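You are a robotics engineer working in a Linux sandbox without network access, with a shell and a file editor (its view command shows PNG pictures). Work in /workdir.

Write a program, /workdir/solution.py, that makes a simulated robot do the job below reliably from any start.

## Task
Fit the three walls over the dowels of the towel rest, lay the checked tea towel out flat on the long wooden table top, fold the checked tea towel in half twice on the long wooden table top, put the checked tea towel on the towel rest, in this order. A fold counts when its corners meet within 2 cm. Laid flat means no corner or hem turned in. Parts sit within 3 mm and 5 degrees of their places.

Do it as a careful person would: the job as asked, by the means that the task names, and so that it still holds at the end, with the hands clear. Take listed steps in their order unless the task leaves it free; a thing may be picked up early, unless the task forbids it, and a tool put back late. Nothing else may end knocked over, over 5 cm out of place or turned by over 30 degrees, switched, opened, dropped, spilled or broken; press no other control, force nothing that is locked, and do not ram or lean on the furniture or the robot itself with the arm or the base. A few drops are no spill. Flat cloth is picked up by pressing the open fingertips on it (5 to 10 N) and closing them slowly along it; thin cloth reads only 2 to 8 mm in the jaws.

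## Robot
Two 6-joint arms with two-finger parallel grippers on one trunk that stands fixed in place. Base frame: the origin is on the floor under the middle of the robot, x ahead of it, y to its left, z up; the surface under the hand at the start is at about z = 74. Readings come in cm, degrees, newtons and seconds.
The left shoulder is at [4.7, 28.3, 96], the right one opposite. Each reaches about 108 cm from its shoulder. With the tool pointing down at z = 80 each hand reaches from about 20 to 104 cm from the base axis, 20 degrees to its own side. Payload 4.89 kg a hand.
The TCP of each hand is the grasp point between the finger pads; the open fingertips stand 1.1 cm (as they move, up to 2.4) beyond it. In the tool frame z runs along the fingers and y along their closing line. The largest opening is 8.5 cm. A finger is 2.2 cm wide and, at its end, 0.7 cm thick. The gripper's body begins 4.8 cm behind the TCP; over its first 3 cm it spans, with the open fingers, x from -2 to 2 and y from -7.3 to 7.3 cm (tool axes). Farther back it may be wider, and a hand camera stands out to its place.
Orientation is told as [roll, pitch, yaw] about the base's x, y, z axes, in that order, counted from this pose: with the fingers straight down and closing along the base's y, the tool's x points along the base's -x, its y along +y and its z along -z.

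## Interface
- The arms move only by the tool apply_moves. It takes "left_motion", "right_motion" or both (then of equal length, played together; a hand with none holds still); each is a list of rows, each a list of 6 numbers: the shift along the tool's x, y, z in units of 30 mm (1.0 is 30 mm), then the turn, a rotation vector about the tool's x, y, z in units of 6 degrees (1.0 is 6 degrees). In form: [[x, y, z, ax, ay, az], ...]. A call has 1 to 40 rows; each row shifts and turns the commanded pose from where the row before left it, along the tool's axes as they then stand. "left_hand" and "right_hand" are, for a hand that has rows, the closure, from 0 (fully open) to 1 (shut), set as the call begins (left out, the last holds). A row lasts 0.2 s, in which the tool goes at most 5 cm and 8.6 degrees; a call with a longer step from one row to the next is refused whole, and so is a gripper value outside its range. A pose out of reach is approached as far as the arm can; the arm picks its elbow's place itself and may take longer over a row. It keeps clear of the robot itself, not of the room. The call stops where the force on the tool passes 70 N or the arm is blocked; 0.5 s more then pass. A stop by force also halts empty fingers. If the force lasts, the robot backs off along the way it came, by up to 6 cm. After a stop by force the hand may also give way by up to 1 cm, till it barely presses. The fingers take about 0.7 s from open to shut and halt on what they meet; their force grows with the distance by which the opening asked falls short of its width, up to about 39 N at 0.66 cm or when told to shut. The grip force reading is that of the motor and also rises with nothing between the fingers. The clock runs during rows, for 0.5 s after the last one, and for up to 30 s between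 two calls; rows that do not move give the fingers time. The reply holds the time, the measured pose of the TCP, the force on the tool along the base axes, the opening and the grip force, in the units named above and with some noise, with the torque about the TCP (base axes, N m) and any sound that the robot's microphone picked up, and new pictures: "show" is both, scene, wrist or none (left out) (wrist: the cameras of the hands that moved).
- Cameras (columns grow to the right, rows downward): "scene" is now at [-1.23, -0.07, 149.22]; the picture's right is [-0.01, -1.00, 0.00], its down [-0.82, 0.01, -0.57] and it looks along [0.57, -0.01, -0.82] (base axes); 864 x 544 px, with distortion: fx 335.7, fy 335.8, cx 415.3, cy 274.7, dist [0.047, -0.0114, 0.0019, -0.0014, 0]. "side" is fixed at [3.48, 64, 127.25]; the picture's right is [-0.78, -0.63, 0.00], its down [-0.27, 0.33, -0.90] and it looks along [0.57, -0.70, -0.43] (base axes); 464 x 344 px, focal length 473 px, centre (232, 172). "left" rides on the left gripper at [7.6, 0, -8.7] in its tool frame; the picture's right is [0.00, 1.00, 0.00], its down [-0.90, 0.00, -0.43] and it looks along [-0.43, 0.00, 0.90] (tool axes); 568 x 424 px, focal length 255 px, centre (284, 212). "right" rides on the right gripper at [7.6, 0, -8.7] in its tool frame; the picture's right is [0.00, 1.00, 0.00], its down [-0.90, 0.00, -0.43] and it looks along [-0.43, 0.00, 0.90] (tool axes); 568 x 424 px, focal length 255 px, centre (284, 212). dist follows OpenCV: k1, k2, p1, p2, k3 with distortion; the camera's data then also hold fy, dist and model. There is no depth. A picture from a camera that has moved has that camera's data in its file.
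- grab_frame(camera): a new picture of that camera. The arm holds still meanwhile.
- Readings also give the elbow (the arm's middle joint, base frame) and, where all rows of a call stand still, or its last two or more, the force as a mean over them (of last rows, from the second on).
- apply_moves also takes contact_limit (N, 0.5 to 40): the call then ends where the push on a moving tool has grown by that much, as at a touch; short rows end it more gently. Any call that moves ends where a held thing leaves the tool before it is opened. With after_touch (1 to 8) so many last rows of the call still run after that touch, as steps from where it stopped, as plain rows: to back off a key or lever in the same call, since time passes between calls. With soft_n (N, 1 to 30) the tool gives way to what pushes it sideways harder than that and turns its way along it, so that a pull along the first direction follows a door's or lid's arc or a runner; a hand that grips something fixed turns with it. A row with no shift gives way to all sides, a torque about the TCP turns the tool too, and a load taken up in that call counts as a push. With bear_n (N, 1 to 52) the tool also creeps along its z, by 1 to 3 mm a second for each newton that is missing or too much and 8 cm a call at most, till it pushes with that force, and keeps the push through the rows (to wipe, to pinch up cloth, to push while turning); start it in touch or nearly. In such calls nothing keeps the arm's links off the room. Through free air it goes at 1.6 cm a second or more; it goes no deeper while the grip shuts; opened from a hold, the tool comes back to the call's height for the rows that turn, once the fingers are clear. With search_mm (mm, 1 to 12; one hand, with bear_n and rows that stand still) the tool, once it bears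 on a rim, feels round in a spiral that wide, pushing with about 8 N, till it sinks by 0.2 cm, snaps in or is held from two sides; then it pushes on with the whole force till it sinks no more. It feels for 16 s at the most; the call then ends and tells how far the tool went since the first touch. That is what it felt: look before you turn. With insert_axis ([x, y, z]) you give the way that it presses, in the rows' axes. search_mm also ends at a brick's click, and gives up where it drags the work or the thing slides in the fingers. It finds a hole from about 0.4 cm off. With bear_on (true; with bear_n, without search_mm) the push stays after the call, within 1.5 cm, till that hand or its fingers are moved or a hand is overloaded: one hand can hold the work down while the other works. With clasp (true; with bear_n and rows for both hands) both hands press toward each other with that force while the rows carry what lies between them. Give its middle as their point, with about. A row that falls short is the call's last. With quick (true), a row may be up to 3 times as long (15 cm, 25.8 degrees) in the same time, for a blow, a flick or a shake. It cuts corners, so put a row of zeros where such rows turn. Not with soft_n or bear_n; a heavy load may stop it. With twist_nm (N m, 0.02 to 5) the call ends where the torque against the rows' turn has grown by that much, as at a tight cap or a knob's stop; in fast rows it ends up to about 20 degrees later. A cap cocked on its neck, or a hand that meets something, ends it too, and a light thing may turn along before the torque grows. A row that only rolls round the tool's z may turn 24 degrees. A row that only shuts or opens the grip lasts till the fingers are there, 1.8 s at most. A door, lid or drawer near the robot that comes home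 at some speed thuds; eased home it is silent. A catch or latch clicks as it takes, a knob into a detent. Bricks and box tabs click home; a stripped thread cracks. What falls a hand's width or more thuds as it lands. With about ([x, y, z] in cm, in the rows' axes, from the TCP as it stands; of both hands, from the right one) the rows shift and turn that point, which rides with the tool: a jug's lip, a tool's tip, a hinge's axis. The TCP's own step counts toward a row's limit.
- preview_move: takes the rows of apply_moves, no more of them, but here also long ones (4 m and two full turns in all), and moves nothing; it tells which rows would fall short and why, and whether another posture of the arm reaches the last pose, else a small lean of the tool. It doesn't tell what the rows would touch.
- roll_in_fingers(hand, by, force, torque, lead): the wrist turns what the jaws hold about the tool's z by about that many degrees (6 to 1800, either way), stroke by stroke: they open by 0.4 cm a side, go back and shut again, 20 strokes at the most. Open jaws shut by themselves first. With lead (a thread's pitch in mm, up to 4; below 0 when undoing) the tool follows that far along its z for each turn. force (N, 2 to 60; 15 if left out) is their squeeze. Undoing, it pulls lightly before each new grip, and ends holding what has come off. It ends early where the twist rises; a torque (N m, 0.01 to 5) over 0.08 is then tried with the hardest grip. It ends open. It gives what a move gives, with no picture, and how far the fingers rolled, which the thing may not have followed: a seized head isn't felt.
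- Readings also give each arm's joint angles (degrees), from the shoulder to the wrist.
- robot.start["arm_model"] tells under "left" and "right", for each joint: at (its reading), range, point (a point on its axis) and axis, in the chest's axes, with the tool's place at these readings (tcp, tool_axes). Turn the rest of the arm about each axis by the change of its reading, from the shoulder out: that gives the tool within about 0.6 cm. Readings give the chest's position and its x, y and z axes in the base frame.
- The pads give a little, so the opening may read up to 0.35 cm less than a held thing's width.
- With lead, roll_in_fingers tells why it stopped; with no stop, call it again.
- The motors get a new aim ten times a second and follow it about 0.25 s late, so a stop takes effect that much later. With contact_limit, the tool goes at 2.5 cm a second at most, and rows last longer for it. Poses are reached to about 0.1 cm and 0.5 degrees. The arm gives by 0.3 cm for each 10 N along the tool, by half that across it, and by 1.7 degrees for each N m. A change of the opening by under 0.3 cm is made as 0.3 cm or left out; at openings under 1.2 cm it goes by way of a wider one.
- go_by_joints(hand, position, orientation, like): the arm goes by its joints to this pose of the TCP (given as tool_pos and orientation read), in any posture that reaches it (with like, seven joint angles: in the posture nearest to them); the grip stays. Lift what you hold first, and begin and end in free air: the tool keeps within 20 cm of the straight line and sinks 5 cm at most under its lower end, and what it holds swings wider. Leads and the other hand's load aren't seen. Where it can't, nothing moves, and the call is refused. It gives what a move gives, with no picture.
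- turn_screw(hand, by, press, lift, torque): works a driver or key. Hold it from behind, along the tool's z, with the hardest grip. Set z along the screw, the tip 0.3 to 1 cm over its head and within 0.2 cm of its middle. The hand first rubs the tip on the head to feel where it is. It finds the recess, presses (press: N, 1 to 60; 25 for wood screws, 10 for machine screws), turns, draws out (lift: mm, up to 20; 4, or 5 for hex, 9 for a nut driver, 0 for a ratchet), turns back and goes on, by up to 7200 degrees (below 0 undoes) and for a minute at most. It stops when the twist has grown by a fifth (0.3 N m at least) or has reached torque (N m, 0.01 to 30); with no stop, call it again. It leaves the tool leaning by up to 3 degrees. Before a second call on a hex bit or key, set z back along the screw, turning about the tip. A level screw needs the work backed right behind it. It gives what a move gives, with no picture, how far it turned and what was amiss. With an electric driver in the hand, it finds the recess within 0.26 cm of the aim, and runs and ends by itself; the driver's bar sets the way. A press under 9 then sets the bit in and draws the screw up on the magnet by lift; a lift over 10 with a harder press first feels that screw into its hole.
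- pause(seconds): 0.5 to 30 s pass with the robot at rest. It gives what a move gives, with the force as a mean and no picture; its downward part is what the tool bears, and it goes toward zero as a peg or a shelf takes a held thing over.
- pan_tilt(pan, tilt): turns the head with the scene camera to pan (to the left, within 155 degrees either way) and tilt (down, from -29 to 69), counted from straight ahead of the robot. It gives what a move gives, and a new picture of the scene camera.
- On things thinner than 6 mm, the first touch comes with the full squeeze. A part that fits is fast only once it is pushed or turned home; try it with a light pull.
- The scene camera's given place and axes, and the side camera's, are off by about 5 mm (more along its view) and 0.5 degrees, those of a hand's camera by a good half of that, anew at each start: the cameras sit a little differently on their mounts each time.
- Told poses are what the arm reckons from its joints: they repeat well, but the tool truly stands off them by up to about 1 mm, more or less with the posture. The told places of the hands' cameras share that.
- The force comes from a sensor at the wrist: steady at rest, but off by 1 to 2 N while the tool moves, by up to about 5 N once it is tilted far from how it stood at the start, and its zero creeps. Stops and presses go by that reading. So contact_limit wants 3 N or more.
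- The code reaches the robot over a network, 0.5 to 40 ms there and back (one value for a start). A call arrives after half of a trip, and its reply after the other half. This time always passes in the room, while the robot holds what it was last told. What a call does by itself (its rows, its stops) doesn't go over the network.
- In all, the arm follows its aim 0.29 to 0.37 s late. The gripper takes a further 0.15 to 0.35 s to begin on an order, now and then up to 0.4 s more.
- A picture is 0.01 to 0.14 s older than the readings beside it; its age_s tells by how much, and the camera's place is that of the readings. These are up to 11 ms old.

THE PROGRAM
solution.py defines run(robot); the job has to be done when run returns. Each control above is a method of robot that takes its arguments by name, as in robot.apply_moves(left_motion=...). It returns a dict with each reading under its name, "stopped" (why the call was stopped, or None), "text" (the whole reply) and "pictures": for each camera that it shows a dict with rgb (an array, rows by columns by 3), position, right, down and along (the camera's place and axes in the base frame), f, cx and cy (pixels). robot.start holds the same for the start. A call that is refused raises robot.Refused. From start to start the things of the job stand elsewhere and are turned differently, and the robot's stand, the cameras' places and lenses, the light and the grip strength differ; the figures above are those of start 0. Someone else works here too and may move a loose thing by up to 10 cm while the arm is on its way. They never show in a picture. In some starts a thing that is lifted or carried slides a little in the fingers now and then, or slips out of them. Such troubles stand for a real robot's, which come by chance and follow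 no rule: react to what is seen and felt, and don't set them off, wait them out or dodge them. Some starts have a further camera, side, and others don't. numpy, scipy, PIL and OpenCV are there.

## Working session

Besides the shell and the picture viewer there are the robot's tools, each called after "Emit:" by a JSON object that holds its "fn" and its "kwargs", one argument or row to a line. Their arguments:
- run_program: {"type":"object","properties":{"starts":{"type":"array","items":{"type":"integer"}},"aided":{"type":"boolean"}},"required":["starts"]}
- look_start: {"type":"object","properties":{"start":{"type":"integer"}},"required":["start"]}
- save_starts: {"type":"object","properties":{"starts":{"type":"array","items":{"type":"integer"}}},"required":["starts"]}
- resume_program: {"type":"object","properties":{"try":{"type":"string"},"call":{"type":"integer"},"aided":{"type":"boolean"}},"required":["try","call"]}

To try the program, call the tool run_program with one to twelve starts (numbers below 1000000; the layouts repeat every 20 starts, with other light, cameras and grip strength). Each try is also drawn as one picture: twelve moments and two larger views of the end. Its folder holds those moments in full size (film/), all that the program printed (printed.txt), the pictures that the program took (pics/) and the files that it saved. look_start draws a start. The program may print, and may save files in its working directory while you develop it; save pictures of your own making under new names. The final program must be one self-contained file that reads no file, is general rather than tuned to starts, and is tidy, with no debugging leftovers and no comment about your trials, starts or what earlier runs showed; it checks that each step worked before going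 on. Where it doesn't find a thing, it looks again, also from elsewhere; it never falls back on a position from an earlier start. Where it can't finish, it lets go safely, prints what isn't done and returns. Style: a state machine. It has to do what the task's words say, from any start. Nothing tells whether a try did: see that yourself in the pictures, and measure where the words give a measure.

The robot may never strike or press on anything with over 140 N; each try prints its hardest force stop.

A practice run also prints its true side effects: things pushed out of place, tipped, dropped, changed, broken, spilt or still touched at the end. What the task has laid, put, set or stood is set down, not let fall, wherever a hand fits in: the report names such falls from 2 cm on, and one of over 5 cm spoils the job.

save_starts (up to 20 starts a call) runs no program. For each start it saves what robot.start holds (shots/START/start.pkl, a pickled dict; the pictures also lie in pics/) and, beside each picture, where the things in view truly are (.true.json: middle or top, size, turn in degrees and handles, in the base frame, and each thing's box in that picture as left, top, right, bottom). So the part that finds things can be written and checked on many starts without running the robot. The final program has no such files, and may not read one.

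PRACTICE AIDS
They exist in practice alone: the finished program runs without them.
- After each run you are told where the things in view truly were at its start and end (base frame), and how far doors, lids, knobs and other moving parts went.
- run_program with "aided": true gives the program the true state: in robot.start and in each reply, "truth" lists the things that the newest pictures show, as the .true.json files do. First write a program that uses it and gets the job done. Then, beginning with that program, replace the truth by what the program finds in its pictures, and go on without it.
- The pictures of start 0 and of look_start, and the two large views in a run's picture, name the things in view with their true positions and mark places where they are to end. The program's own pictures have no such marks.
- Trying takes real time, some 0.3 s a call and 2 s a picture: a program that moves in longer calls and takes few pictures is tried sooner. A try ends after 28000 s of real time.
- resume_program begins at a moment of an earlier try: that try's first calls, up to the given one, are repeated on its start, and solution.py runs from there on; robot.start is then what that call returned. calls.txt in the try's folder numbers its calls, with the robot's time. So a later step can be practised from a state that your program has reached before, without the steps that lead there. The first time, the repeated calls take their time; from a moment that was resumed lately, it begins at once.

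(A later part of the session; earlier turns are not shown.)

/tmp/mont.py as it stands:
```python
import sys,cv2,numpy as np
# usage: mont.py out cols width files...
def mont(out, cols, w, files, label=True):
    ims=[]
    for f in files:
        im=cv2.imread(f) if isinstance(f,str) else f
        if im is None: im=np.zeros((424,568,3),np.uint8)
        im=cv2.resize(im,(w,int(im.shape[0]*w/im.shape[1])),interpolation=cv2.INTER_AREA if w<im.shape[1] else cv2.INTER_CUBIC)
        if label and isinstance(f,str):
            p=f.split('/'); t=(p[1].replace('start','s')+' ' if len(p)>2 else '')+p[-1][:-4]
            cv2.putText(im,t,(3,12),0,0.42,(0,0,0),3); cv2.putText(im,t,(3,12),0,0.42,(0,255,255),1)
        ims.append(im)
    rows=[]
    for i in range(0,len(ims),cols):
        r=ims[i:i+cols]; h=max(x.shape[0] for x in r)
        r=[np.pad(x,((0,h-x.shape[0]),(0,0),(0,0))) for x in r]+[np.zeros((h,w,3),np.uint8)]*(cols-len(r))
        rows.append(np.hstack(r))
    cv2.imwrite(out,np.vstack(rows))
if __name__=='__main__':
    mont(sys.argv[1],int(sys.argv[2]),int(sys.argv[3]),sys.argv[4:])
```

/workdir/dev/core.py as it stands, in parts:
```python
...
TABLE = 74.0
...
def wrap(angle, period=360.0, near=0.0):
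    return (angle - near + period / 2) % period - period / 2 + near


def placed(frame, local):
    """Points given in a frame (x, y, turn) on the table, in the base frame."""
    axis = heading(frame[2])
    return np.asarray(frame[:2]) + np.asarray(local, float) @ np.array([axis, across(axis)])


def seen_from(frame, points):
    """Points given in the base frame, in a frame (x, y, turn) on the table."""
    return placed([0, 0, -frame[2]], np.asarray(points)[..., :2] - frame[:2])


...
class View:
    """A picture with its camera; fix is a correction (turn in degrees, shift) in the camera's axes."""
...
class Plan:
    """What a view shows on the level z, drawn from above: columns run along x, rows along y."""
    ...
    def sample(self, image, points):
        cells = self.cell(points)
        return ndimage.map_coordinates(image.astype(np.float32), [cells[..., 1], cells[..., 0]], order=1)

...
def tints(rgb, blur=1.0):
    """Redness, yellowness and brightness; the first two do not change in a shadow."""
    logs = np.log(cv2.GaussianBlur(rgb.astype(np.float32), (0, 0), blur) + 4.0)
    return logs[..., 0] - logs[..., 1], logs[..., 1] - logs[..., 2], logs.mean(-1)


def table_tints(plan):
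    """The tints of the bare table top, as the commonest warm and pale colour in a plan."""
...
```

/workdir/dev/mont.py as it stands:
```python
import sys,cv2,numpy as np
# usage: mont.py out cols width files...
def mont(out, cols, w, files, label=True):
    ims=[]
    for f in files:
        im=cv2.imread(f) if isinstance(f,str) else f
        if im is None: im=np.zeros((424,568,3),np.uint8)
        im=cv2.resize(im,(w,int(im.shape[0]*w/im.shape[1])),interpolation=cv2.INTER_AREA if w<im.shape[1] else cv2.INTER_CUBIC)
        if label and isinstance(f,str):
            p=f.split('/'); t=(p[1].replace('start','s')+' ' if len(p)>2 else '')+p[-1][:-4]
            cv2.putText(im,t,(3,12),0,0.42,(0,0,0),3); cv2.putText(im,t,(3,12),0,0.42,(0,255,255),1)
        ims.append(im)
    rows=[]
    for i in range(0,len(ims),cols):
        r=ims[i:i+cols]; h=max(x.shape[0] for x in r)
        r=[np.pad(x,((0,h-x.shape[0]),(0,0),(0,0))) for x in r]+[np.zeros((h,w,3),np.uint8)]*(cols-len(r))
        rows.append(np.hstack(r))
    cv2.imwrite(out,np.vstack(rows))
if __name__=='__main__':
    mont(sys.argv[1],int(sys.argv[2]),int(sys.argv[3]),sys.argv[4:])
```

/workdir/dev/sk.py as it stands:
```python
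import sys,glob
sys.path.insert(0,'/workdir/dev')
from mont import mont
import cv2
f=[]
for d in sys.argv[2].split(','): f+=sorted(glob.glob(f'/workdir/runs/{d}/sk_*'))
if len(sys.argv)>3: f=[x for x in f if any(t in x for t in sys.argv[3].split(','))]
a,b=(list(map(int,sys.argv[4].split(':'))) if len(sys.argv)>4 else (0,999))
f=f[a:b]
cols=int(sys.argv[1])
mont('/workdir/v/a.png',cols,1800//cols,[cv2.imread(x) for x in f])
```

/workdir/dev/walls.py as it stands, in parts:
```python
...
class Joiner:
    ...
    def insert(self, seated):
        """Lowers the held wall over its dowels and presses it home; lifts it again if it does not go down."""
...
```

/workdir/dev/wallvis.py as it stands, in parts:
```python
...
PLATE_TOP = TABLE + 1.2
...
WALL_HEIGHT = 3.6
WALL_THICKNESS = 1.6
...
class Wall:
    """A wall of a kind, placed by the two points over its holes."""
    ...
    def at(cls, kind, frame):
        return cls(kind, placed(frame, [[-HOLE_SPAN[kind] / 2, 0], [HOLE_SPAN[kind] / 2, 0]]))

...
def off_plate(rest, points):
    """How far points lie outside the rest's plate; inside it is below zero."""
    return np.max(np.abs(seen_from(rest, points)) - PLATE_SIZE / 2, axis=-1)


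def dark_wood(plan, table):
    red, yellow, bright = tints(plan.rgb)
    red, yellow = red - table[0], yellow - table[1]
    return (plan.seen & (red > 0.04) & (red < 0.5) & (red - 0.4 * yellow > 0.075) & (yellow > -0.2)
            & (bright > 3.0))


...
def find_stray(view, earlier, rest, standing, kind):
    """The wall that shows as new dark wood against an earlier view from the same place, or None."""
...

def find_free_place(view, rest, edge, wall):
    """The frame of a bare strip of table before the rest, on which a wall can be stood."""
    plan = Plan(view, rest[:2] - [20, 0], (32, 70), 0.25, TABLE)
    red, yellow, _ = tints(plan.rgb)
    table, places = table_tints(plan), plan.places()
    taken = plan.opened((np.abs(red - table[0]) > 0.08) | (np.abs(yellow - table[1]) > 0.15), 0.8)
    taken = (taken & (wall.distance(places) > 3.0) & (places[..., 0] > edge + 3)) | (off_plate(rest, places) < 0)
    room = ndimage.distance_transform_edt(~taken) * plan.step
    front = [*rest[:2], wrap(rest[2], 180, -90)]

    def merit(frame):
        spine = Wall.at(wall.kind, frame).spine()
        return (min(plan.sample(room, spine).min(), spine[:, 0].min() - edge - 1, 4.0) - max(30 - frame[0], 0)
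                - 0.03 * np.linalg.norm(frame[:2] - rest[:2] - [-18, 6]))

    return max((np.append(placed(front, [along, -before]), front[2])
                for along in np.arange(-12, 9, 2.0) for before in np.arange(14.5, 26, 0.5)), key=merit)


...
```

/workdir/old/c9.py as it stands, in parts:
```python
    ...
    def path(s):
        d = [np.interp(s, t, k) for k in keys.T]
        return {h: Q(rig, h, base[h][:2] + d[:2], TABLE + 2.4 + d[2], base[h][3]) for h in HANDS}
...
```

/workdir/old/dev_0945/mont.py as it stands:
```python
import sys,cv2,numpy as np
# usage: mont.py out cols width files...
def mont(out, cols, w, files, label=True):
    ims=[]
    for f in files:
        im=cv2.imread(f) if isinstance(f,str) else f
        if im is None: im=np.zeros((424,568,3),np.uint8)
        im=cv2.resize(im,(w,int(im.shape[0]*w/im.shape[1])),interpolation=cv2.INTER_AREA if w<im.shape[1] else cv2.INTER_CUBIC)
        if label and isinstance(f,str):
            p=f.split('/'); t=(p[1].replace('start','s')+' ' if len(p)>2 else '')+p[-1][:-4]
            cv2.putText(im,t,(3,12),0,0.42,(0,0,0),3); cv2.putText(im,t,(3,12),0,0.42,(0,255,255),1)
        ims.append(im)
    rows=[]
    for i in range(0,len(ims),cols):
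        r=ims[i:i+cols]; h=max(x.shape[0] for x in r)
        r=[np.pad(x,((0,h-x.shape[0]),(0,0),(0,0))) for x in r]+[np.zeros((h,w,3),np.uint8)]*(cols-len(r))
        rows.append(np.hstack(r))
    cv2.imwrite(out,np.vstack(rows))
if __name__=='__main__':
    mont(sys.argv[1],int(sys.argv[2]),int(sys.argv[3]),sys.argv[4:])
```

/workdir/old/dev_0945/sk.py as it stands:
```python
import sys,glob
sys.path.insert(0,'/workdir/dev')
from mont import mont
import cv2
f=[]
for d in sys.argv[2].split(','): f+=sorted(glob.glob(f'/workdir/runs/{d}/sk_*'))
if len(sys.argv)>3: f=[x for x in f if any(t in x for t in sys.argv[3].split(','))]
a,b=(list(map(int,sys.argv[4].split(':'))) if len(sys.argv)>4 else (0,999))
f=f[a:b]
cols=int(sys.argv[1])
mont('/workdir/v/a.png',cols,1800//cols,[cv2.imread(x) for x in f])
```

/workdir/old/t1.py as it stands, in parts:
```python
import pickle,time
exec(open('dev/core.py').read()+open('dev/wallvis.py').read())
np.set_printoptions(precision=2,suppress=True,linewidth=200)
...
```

```bash
cd /workdir && ls runs/041_start*/stray_* && grep -h "stray\|shift\|closed\|handover\|SETBACK\|pressed\|searched\|inserted" runs/041_start0/log.txt runs/041_start6/log.txt | cut -c1-260; python3 dev/sk.py 3 041_start0,041_start6 stray
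```

```text
runs/041_start0/stray_001.pkl
runs/041_start0/stray_002.pkl
runs/041_start0/stray_003.pkl
runs/041_start6/stray_001.pkl
runs/041_start6/stray_002.pkl
runs/041_start6/stray_003.pkl
[ 149| 88.6] inserted [-0.03 -0.01  0.    0.19  0.2   0.02] [-1.4 -0.4  6.8] [-0.14, 0.08, -0.02]
[ 153| 90.5] pressed [-0.03 -0.01  0.    0.19  0.2   0.02] [-4.7 -1.3 18.4] [-0.13, 0.19, -0.05]
[ 194|116.2] SETBACK the right hand did not get where it was sent
[ 226|134.4] stray short [ 41.52 -21.35 102.  ] upright [] [('l', [70.6, -19.5, 77.0], -85.0, 0), ('s', [41.5, -21.6, 74.8], -78.0, 90), ('s', [32.8, -13.7, 75.8], -99.0, 0)]
[ 234|141.2] shift [ 41.52 -21.35 102.  ] 3.60 0 0.00 7.80 [-0.05 -0.04  0.    0.   -0.    0.  ]
[ 239|143.6] closed 3.61 [-0.3  0.   0.2]
[ 261|154.8] handover 1.61 3.61 [-0.9 -0.5 -1.3] [ 0.   0.6 -1.5]
[ 347|202.0] inserted [ 0.02 -0.01 -0.02  0.08  0.1   0.01] [-0.1  0.4  0. ] [-0.03, -0.13, 0.02]
[ 353|203.9] pressed [ 0.03  0.   -0.03  0.08 -0.    0.  ] [-6.3 -2.5 21.2] [-0.15, -0.05, -0.03]
[ 390|227.6] SETBACK the right hand did not get where it was sent
[ 424|248.3] stray short [ 30.78 -13.34  81.  ] upright [] [('l', [70.6, -19.5, 77.0], -85.0, 0), ('s', [57.4, -5.9, 77.0], 5.0, 180), ('s', [30.0, -13.4, 74.8], -99.0, 90)]
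[ 440|259.0] shift [ 30.78 -13.34  81.  ] 3.60 0 0.00 7.80 [ 0.03 -0.03  0.54 -0.2   0.1  -0.02]
[ 444|261.8] closed 0.00 [-4.5 -0.7 21.3]
[ 449|265.4] SETBACK the wall did not come squarely into the fingers
[ 482|286.3] stray short [ 32.26 -17.82  81.  ] upright [] [('l', [70.6, -19.5, 77.0], -85.0, 0), ('s', [57.4, -5.9, 77.0], 5.0, 180), ('s', [31.6, -18.0, 74.8], -99.0, 90)]
[ 492|295.8] shift [ 32.26 -17.82  81.  ] 3.60 0 0.00 7.80 [ 0.07 -0.    0.02  0.   -0.05 -0.3 ]
[ 497|298.5] closed 3.61 [ 1.   0.9 -0.6]
[ 513|309.8] handover 1.61 3.61 [-0.1  0.6 -1.5] [-0.2 -0.8 -0.8]
[ 596|357.9] inserted [ 0.01  0.    1.67  0.17  0.32 -0.17] [-0.6 -0.2 -1.3] [0.03, -0.11, -0.01]
[ 616|366.3] searched [-0.32  0.22 -0.05  0.17 -0.59 -0.15] [-0.4 -0.6 -0.3]
[ 620|368.2] pressed [-0.31  0.2  -0.07  0.17 -0.38 -0.23] [-5.7 -0.5 18.2] [0.15, 0.12, -0.06]
[ 135| 86.3] SETBACK the right hand did not get where it was sent
[ 169|106.8] stray long [ 52.91 -30.27  96.  ] upright [] [('l', [55.2, -29.5, 76.0], -91.0, 90), ('s', [43.0, -41.1, 75.8], -88.0, 0), ('s', [38.4, -35.5, 75.8], -85.0, 0)]
[ 183|116.6] shift [ 52.91 -30.27  96.  ] 3.60 0 0.00 7.80 [-0.04  0.02  0.49 -0.    0.32 -0.17]
[ 189|119.4] closed 0.00 [-0.5 -0.5 18.8]
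[ 194|123.0] SETBACK the wall did not come squarely into the fingers
[ 226|143.3] stray long [ 53.37 -29.54  90.  ] upright [] [('l', [55.3, -29.5, 76.0], -91.0, 90), ('s', [43.0, -41.1, 75.8], -88.0, 0), ('s', [38.4, -35.5, 75.8], -85.0, 0)]
[ 238|153.0] shift [ 53.37 -29.54  90.  ] 3.60 0 0.00 7.80 [ 0.    0.01  0.06  0.   -0.1  -0.1 ]
[ 244|155.8] closed 3.63 [5.3 1.1 2.7]
[ 268|167.8] handover 1.61 3.61 [-1.6  7.1  0.3] [-1.4 -4.3  5. ]
[ 317|196.3] SETBACK the towel rest is not where it was
[ 379|233.2] inserted [ 0.06  0.06  1.78  0.39 -0.    0.  ] [-0.7  0.1 -1.6] [0.01, -0.12, 0.0]
[ 388|238.1] searched [ 0.03  0.16  0.79  0.89 -2.    0.31] [0.5 0.  1.7]
[ 392|240.0] pressed [ 0.05  0.17  0.78  0.89 -2.    0.31] [-3.6 -1.2 19.1] [-0.16, 0.13, -0.13]
[ 437|265.7] stray long [ 52.13 -27.33  87.  ] upright [] [('l', [51.4, -26.3, 78.0], -90.0, 4), ('s', [43.0, -41.1, 75.8], -88.0, 0), ('s', [38.4, -35.5, 75.8], -85.0, 0)]
[ 448|273.6] shift [ 52.13 -27.33  87.  ] 3.60 0 0.00 7.80 [ 0.08 -0.04  0.03  0.1   0.3  -0.02]
[ 454|276.5] closed 1.65 [-0.5  2.9  0.1]
[ 522|319.2] inserted [ 0.    0.02 -0.02 -0.2  -0.2   0.01] [-0.7 -0.2  0.2] [0.02, -0.09, 0.0]
[ 526|321.1] pressed [ 0.01  0.02 -0.02 -0.2  -0.2   0.01] [-4.4 -1.2 18.8] [0.01, 0.1, 0.01]
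[ 563|345.4] SETBACK the right hand did not get where it was sent
[ 618|377.7] inserted [ 0.    0.01  0.19 -0.16 -0.19  0.11] [0.1 1.1 0.3] [0.0, -0.01, -0.05]
[ 623|379.6] pressed [ 0.01  0.01  0.18 -0.06 -0.11 -0.09] [-5.   0.9 17.8] [-0.02, -0.41, 0.0]
[ 676|409.1] inserted [ 0.04 -0.02  0.   -0.12 -0.31 -0.08] [-2.1 -0.5  0.9] [0.04, -0.1, 0.02]
[ 680|411.0] pressed [ 0.05 -0.02 -0.01 -0.22 -0.21 -0.19] [-5.9 -2.4 18.6] [0.03, -0.03, -0.01]
```

View /workdir/v/a.png

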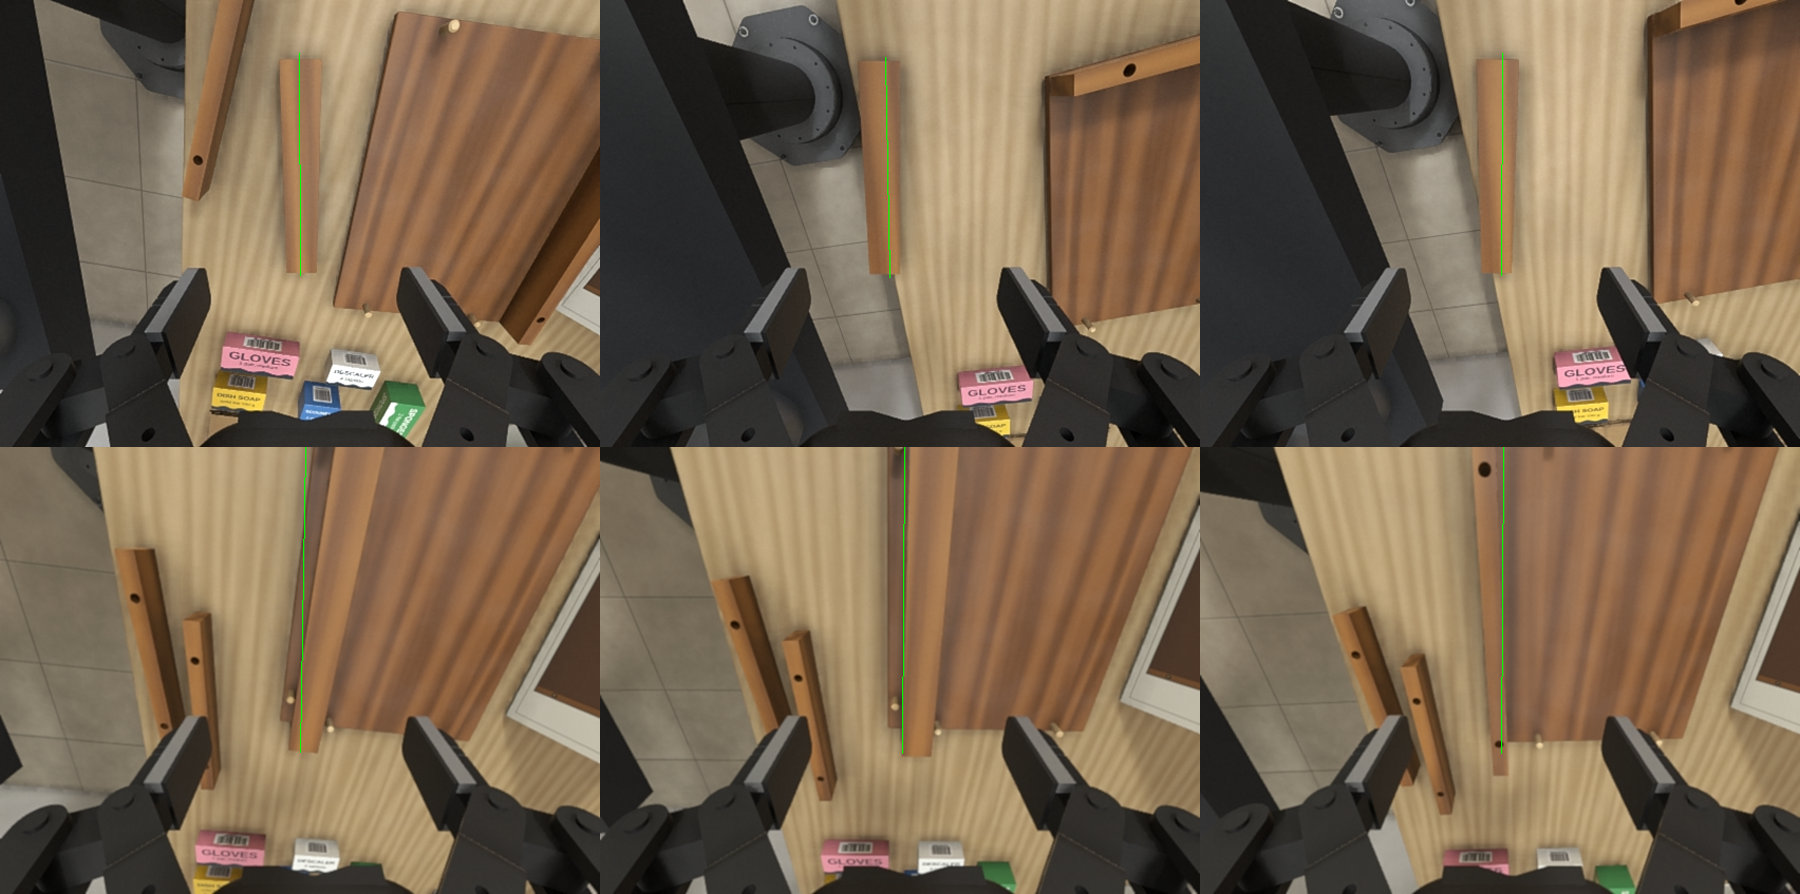

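```bash
cd /workdir && mkdir -p old/dev_1015 && cp dev/*.py old/dev_1015/ && python3 - <<'EOF'
import re
s=open('dev/wallvis.py').read()
new='''def find_top_face(view, guess, floor):
    """The wall that a close view shows near a guess, and how wide it is from above; or None and no width."""
    along = np.arange(-guess.length / 2 + 2.5, guess.length / 2 - 2.5, 0.4)
    sideways = np.arange(-6.0, 6.01, 0.1)
    best = (0.012, None, 0.0, None)
    for width in (WALL_HEIGHT, WALL_THICKNESS):
        plan = Plan(view, guess.middle, guess.length + 14, 0.1, floor + WALL_HEIGHT + WALL_THICKNESS - width)
        shades, wood = tints(plan.rgb, 0.8), dark_wood(plan, table_tints(plan))
        half = int(round(width / 0.2))
        for turn in guess.frame[2] + np.arange(-10, 10.1, 0.5):
            grid = placed([*guess.middle, turn], np.dstack(np.meshgrid(along, sideways)))
            steps = sum(weight * np.abs(np.median(np.gradient(plan.sample(shade, grid), axis=0), axis=1))
                        for shade, weight in zip(shades, (2, 2, 1)))
            rims = ndimage.maximum_filter1d(steps, 3)
            inside = ndimage.maximum_filter1d(steps, 2 * half - 9)
            wooden = ndimage.minimum_filter1d(plan.sample(wood, grid).mean(1), 2 * half - 7) > 0.6
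            scores = (np.minimum(rims[:-2 * half], rims[2 * half:]) - inside[half:-half]) * wooden[half:-half]
            if scores.max() > best[0]:
                middle = placed([*guess.middle, turn], [0, sideways[half + scores.argmax()]])
                best = (scores.max(), np.append(middle, turn), width, plan)
    _, frame, width, plan = best
    if frame is None:
        return None, width
    along = np.arange(-guess.length / 2 - 6, guess.length / 2 + 6, 0.1)
    grid = placed(frame, np.dstack(np.meshgrid(along, np.linspace(-0.35, 0.35, 7) * width)))
    steps = sum(weight * np.abs(np.median(np.gradient(plan.sample(shade, grid), axis=1), axis=0))
                for shade, weight in zip(tints(plan.rgb, 0.8), (2, 2, 1)))
    ends, count = np.sqrt(ndimage.maximum_filter1d(steps, 9)), int(guess.length / 0.1)
    note("   face", best[0], width)  # DEV
    middle = along[np.argmax(ends[:-count] + ends[count:])] + guess.length / 2
    return Wall.at(guess.kind, np.append(placed(frame, [middle, 0]), frame[2])), width


def find_free_place('''
s=s.replace('def find_free_place(',new,1)
open('dev/wallvis.py','w').write(s)
EOF
cat > dev/t_stray.py <<'EOF'
import pickle,glob,sys,time
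src=''.join(open(f'/workdir/dev/{p}.py').read() for p in ['core','wallvis','walls'])
exec(compile(src,'all.py','exec'))
np.set_printoptions(precision=2,suppress=True)
def note(*a): print('    ',*a)
for f in sorted(glob.glob('/workdir/runs/*/stray_*.pkl')):
    d=pickle.load(open(f,'rb'))
    V=lambda k: View(d[k],d['fix'])
    st=[Wall(k,h) for k,h in d['standing']]
    g=find_stray(V('view'),V('earlier'),d['rest'],st,d['kind'])
    if g is None: print(f,'none'); continue
    t0=time.time()
    w,width=find_top_face(V('close'),g,PLATE_TOP if off_plate(d['rest'],g.middle)<0 else TABLE)
    T=min([t for t in d['truth'] if t['name'][0]==d['kind'][0]],key=lambda t:np.linalg.norm(np.array(t['centre'][:2])-g.middle))
    tf=np.array([*T['centre'][:2],T['yaw']])
    e=lambda w: None if w is None else np.r_[seen_from(tf,w.middle),wrap(w.frame[2]-tf[2],180)]
    print(f[14:],d['kind'],'tilt',T['tilt'],'z',T['centre'][2],'guess err',e(g),'fine',e(w),width,'%.1fs'%(time.time()-t0))
EOF
python3 dev/t_stray.py
```

```text
        face 0.09930542 3.6
041_start0/stray_001.pkl short tilt 90 z 74.8 guess err [-0.24  0.08  0.  ] fine [-3.84  0.18  0.  ] 3.6 0.2s
        face 0.13450631 3.6
041_start0/stray_002.pkl short tilt 90 z 74.8 guess err [-0.18  0.77  0.  ] fine [-3.89 -0.   -0.5 ] 3.6 0.2s
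        face 0.12575379 3.6
041_start0/stray_003.pkl short tilt 90 z 74.8 guess err [-0.29  0.62  0.  ] fine [-3.99  0.05 -0.5 ] 3.6 0.2s
        face 0.11301638 1.6
041_start6/stray_001.pkl long tilt 90 z 76.0 guess err [ 0.81 -2.28  7.  ] fine [ 2.81 -2.78  0.  ] 1.6 0.2s
        face 0.13130865 1.6
041_start6/stray_002.pkl long tilt 90 z 76.0 guess err [ 0.08 -1.93  1.  ] fine [ 2.08 -2.73  0.  ] 1.6 0.3s
        face 0.049171686 1.6
041_start6/stray_003.pkl long tilt 4 z 78.0 guess err [ 1.03  0.73 -3.  ] fine [ 2.73 -0.07  0.  ] 1.6 0.3s
```

```bash
cd /workdir && python3 - <<'EOF'
s=open('dev/wallvis.py').read()
a=s.index('def find_top_face'); b=s.index('def find_free_place(')
new='''def find_top_face(view, guess, floor, width):
    """The wall whose top face, which is this wide, a close view shows near a guess; or None."""
    plan = Plan(view, guess.middle, guess.length + 14, 0.1, floor + WALL_HEIGHT + WALL_THICKNESS - width)
    shades, wood = tints(plan.rgb, 0.8), dark_wood(plan, table_tints(plan))
    seen = ndimage.minimum_filter(plan.seen, 11)

    def steps(grid):
        """How sharply the colour changes from each row of a grid of points to the next."""
        return sum(weight * np.abs(np.median(np.gradient(plan.sample(shade, grid), axis=0) * plan.sample(seen, grid), 1))
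                   for shade, weight in zip(shades, (2, 2, 1)))

    along, sideways = np.arange(2.5, guess.length - 2.5, 0.4) - guess.length / 2, np.arange(-6.0, 6.01, 0.1)
    best, frame, half = 0.025, None, round(width / 0.2)
    for turn in guess.frame[2] + np.arange(-12, 12.1, 0.5):
        grid = placed([*guess.middle, turn], np.dstack(np.meshgrid(along, sideways)))
        edges = steps(grid)
        rims, inside = (ndimage.maximum_filter1d(edges, size) for size in (3, 2 * half - 9))
        wooden = ndimage.minimum_filter1d(plan.sample(wood, grid).mean(1), 2 * half - 7) > 0.6
        scores = (np.minimum(rims[:-2 * half], rims[2 * half:]) - inside[half:-half]) * wooden[half:-half]
        if scores.max() > best:
            best, frame = scores.max(), np.append(placed([*guess.middle, turn], [0, sideways[half + scores.argmax()]]), turn)
    note("   face", best, width)  # DEV
    if frame is None:
        return None
    along, count = np.arange(-guess.length / 2 - 5, guess.length / 2 + 5, 0.1), round(guess.length / 0.1)
    grid = placed(frame, np.dstack(np.meshgrid(along, np.linspace(-0.35, 0.35, 7) * width, indexing="ij")))
    ends = np.sqrt(ndimage.uniform_filter1d(steps(grid), 7).clip(0))
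    middle = along[np.argmax(ends[:-count] + ends[count:])] + guess.length / 2
    return Wall.at(guess.kind, np.append(placed(frame, [middle, 0]), frame[2]))


'''
s=s[:a]+new+s[b:]
open('dev/wallvis.py','w').write(s)
t=open('dev/t_stray.py').read()
t=t.replace("""    w,width=find_top_face(V('close'),g,PLATE_TOP if off_plate(d['rest'],g.middle)<0 else TABLE)
""","""    for width in (3.6,1.6):
        w=find_top_face(V('close'),g,PLATE_TOP if off_plate(d['rest'],g.middle)<0 else TABLE,width)
        if w is not None: break
""")
open('dev/t_stray.py','w').write(t)
EOF
python3 dev/t_stray.py
```

```text
        face 0.09930542 3.6
041_start0/stray_001.pkl short tilt 90 z 74.8 guess err [-0.24  0.08  0.  ] fine [-0.04  0.18  0.  ] 3.6 0.1s
        face 0.13450631 3.6
041_start0/stray_002.pkl short tilt 90 z 74.8 guess err [-0.18  0.77  0.  ] fine [-0.09 -0.03 -0.5 ] 3.6 0.1s
        face 0.12575379 3.6
041_start0/stray_003.pkl short tilt 90 z 74.8 guess err [-0.29  0.62  0.  ] fine [ 0.01  0.02 -0.5 ] 3.6 0.1s
        face 0.09485236 3.6
041_start6/stray_001.pkl long tilt 90 z 76.0 guess err [ 0.81 -2.28  7.  ] fine [ 0.31 -0.08  0.  ] 3.6 0.2s
        face 0.10486144 3.6
041_start6/stray_002.pkl long tilt 90 z 76.0 guess err [ 0.08 -1.93  1.  ] fine [0.26 0.07 0.5 ] 3.6 0.2s
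        face 0.025 3.6
        face 0.049171686 1.6
041_start6/stray_003.pkl long tilt 4 z 78.0 guess err [ 1.03  0.73 -3.  ] fine [ 3.93 -0.07  0.  ] 1.6 0.3s
```

```bash
cd /workdir && python3 - <<'EOF'
import json,sys,cv2
sys.path.insert(0,'dev')
from mont import mont
for n in range(20):
    T=json.load(open(f'shots/{n}/pics/000_scene.true.json')); T=T if isinstance(T,list) else T['things']
    if n==1: 
        for t in T: print({k:v for k,v in t.items() if k!='box'})
    r=[t for t in T if t['name']=='towel rest'][0]
    l=[t for t in T if 'leaflet' in t['name'] or 'instruct' in t['name'] or 'sheet' in t['name']]
    w=[t for t in T if 'towel' in t['name'] and 'rest' not in t['name']][0]
    print(n,r['centre'][:2],r['yaw'],[(t.get('centre'),t.get('size'),t.get('yaw'),t.get('tilt')) for t in l][:1],w.get('centre',w.get('top')))
mont('/workdir/v/a.png',2,900,[cv2.imread(f'shots/{n}/pics/000_scene.png') for n in (1,16,2,10)])
EOF
```

```text
0 [59.5, -20.5] -85.0 [([86.9, -10.6, 87.3], [42.0, 19.3, 26.5], -89.0, 0)] [58.2, 27.0, 76.5]
{'name': 'towel rest', 'centre': [50.6, -16.2, 75.5], 'size': [31.4, 24.0, 3.0], 'yaw': -89.0, 'tilt': 0, 'foot_top_z': [74.0, 77.0]}
{'name': 'long wall', 'centre': [33.7, -23.0, 75.8], 'size': [31.2, 1.6, 3.6], 'yaw': -84.0, 'tilt': 0, 'foot_top_z': [74.0, 77.6]}
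{'name': 'short wall', 'centre': [27.5, -26.2, 75.8], 'size': [22.0, 1.6, 3.6], 'yaw': -91.0, 'tilt': 0, 'foot_top_z': [74.0, 77.6]}
{'name': 'short wall', 'centre': [22.8, -29.7, 75.8], 'size': [22.0, 1.6, 3.6], 'yaw': -90.0, 'tilt': 0, 'foot_top_z': [74.0, 77.6]}
{'name': 'checked tea towel', 'centre': [49.0, 15.9, 76.1], 'corners': [[40.0, 20.8, 74.7], [46.2, 5.8, 77.4], [58.7, 14.8, 74.5], [58.6, 27.3, 74.1]], 'top_z': 80.9, 'own_corners': [[47.9, 25.1, 76.9], [43.0, 11.6, 74.1], [45.2, 6.5, 75.9], [58.1, 23.8, 74.1]], 'lies_open': 0.23}
{'name': 'long wooden table top', 'top': [54.0, 5.0, 74.0], 'size': [286.0, 68.0], 'yaw': 90.0}
{'name': 'towel rest', 'top': [49.7, -16.2, 75.2], 'size': [27.6, 21.8], 'yaw': -89.0}
{'name': 'towel rest leaflet', 'centre': [76.7, -14.4, 87.3], 'size': [42.0, 19.3, 26.5], 'yaw': -87.0, 'tilt': 0, 'foot_top_z': [74.0, 100.5]}
{'name': 'descaler box', 'centre': [44.5, -53.0, 75.4], 'size': [7.0, 4.4, 2.8], 'yaw': 0.0, 'tilt': 0, 'foot_top_z': [74.0, 76.8]}
1 [50.6, -16.2] -89.0 [([76.7, -14.4, 87.3], [42.0, 19.3, 26.5], -87.0, 0)] [49.0, 15.9, 76.1]
2 [56.3, -27.2] -90.0 [([81.9, -19.2, 87.3], [42.0, 19.3, 26.5], -88.0, 0)] [45.4, 15.3, 76.2]
3 [60.5, -26.1] -96.0 [([86.4, -16.8, 87.3], [42.0, 19.3, 26.5], -93.0, 0)] [56.3, 18.1, 76.2]
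4 [60.0, -18.6] -95.0 [([86.1, -18.6, 87.3], [42.0, 19.3, 26.5], -87.0, 0)] [53.1, 12.1, 76.2]
5 [59.7, -26.4] -95.0 [([86.3, -12.0, 87.3], [42.0, 19.3, 26.5], -88.0, 0)] [61.5, 21.9, 76.1]
6 [63.9, -26.7] 89.0 [([88.5, -17.5, 87.3], [42.0, 19.3, 26.5], -90.0, 0)] [67.5, 4.6, 76.2]
7 [64.4, -20.6] -94.0 [([91.1, -15.2, 87.3], [42.0, 19.3, 26.5], -91.0, 0)] [67.9, 22.3, 76.0]
8 [64.6, -29.1] -96.0 [([89.7, -16.8, 87.3], [42.0, 19.3, 26.5], -89.0, 0)] [58.9, 5.0, 76.2]
9 [61.6, -28.4] -86.0 [([86.6, -19.4, 87.3], [42.0, 19.3, 26.5], -90.0, 0)] [58.9, 22.0, 76.2]
10 [80.9, -15.0] 84.0 [] [73.9, 22.5, 76.0]
11 [60.6, -20.4] -84.0 [([86.1, -22.9, 87.3], [42.0, 19.3, 26.5], -90.0, 0)] [59.7, 24.7, 76.1]
12 [55.6, -27.5] -88.0 [([80.9, -18.1, 87.3], [42.0, 19.3, 26.5], -90.0, 0)] [47.1, 10.7, 76.0]
13 [70.6, -21.3] -91.0 [] [70.8, 25.4, 76.2]
14 [61.4, -23.0] 99.0 [([86.9, -15.0, 87.3], [42.0, 19.3, 26.5], -90.0, 0)] [59.6, 14.5, 76.3]
15 [60.4, -16.4] -89.0 [([85.7, -13.6, 87.3], [42.0, 19.3, 26.5], -91.0, 0)] [58.2, 15.7, 76.3]
16 [49.7, -23.6] 85.0 [([76.2, -30.2, 87.3], [42.0, 19.3, 26.5], -86.0, 0)] [53.7, 13.5, 76.4]
17 [61.2, -32.3] -85.0 [([86.3, -21.3, 87.3], [42.0, 19.3, 26.5], -90.0, 0)] [56.9, 17.1, 76.0]
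18 [65.9, -14.5] -97.0 [([91.6, -11.1, 87.3], [42.0, 19.3, 26.5], -89.0, 0)] [60.2, 29.7, 76.2]
19 [59.2, -17.7] 91.0 [([85.5, -20.7, 87.3], [42.0, 19.3, 26.5], -93.0, 0)] [53.3, 22.9, 76.3]
```

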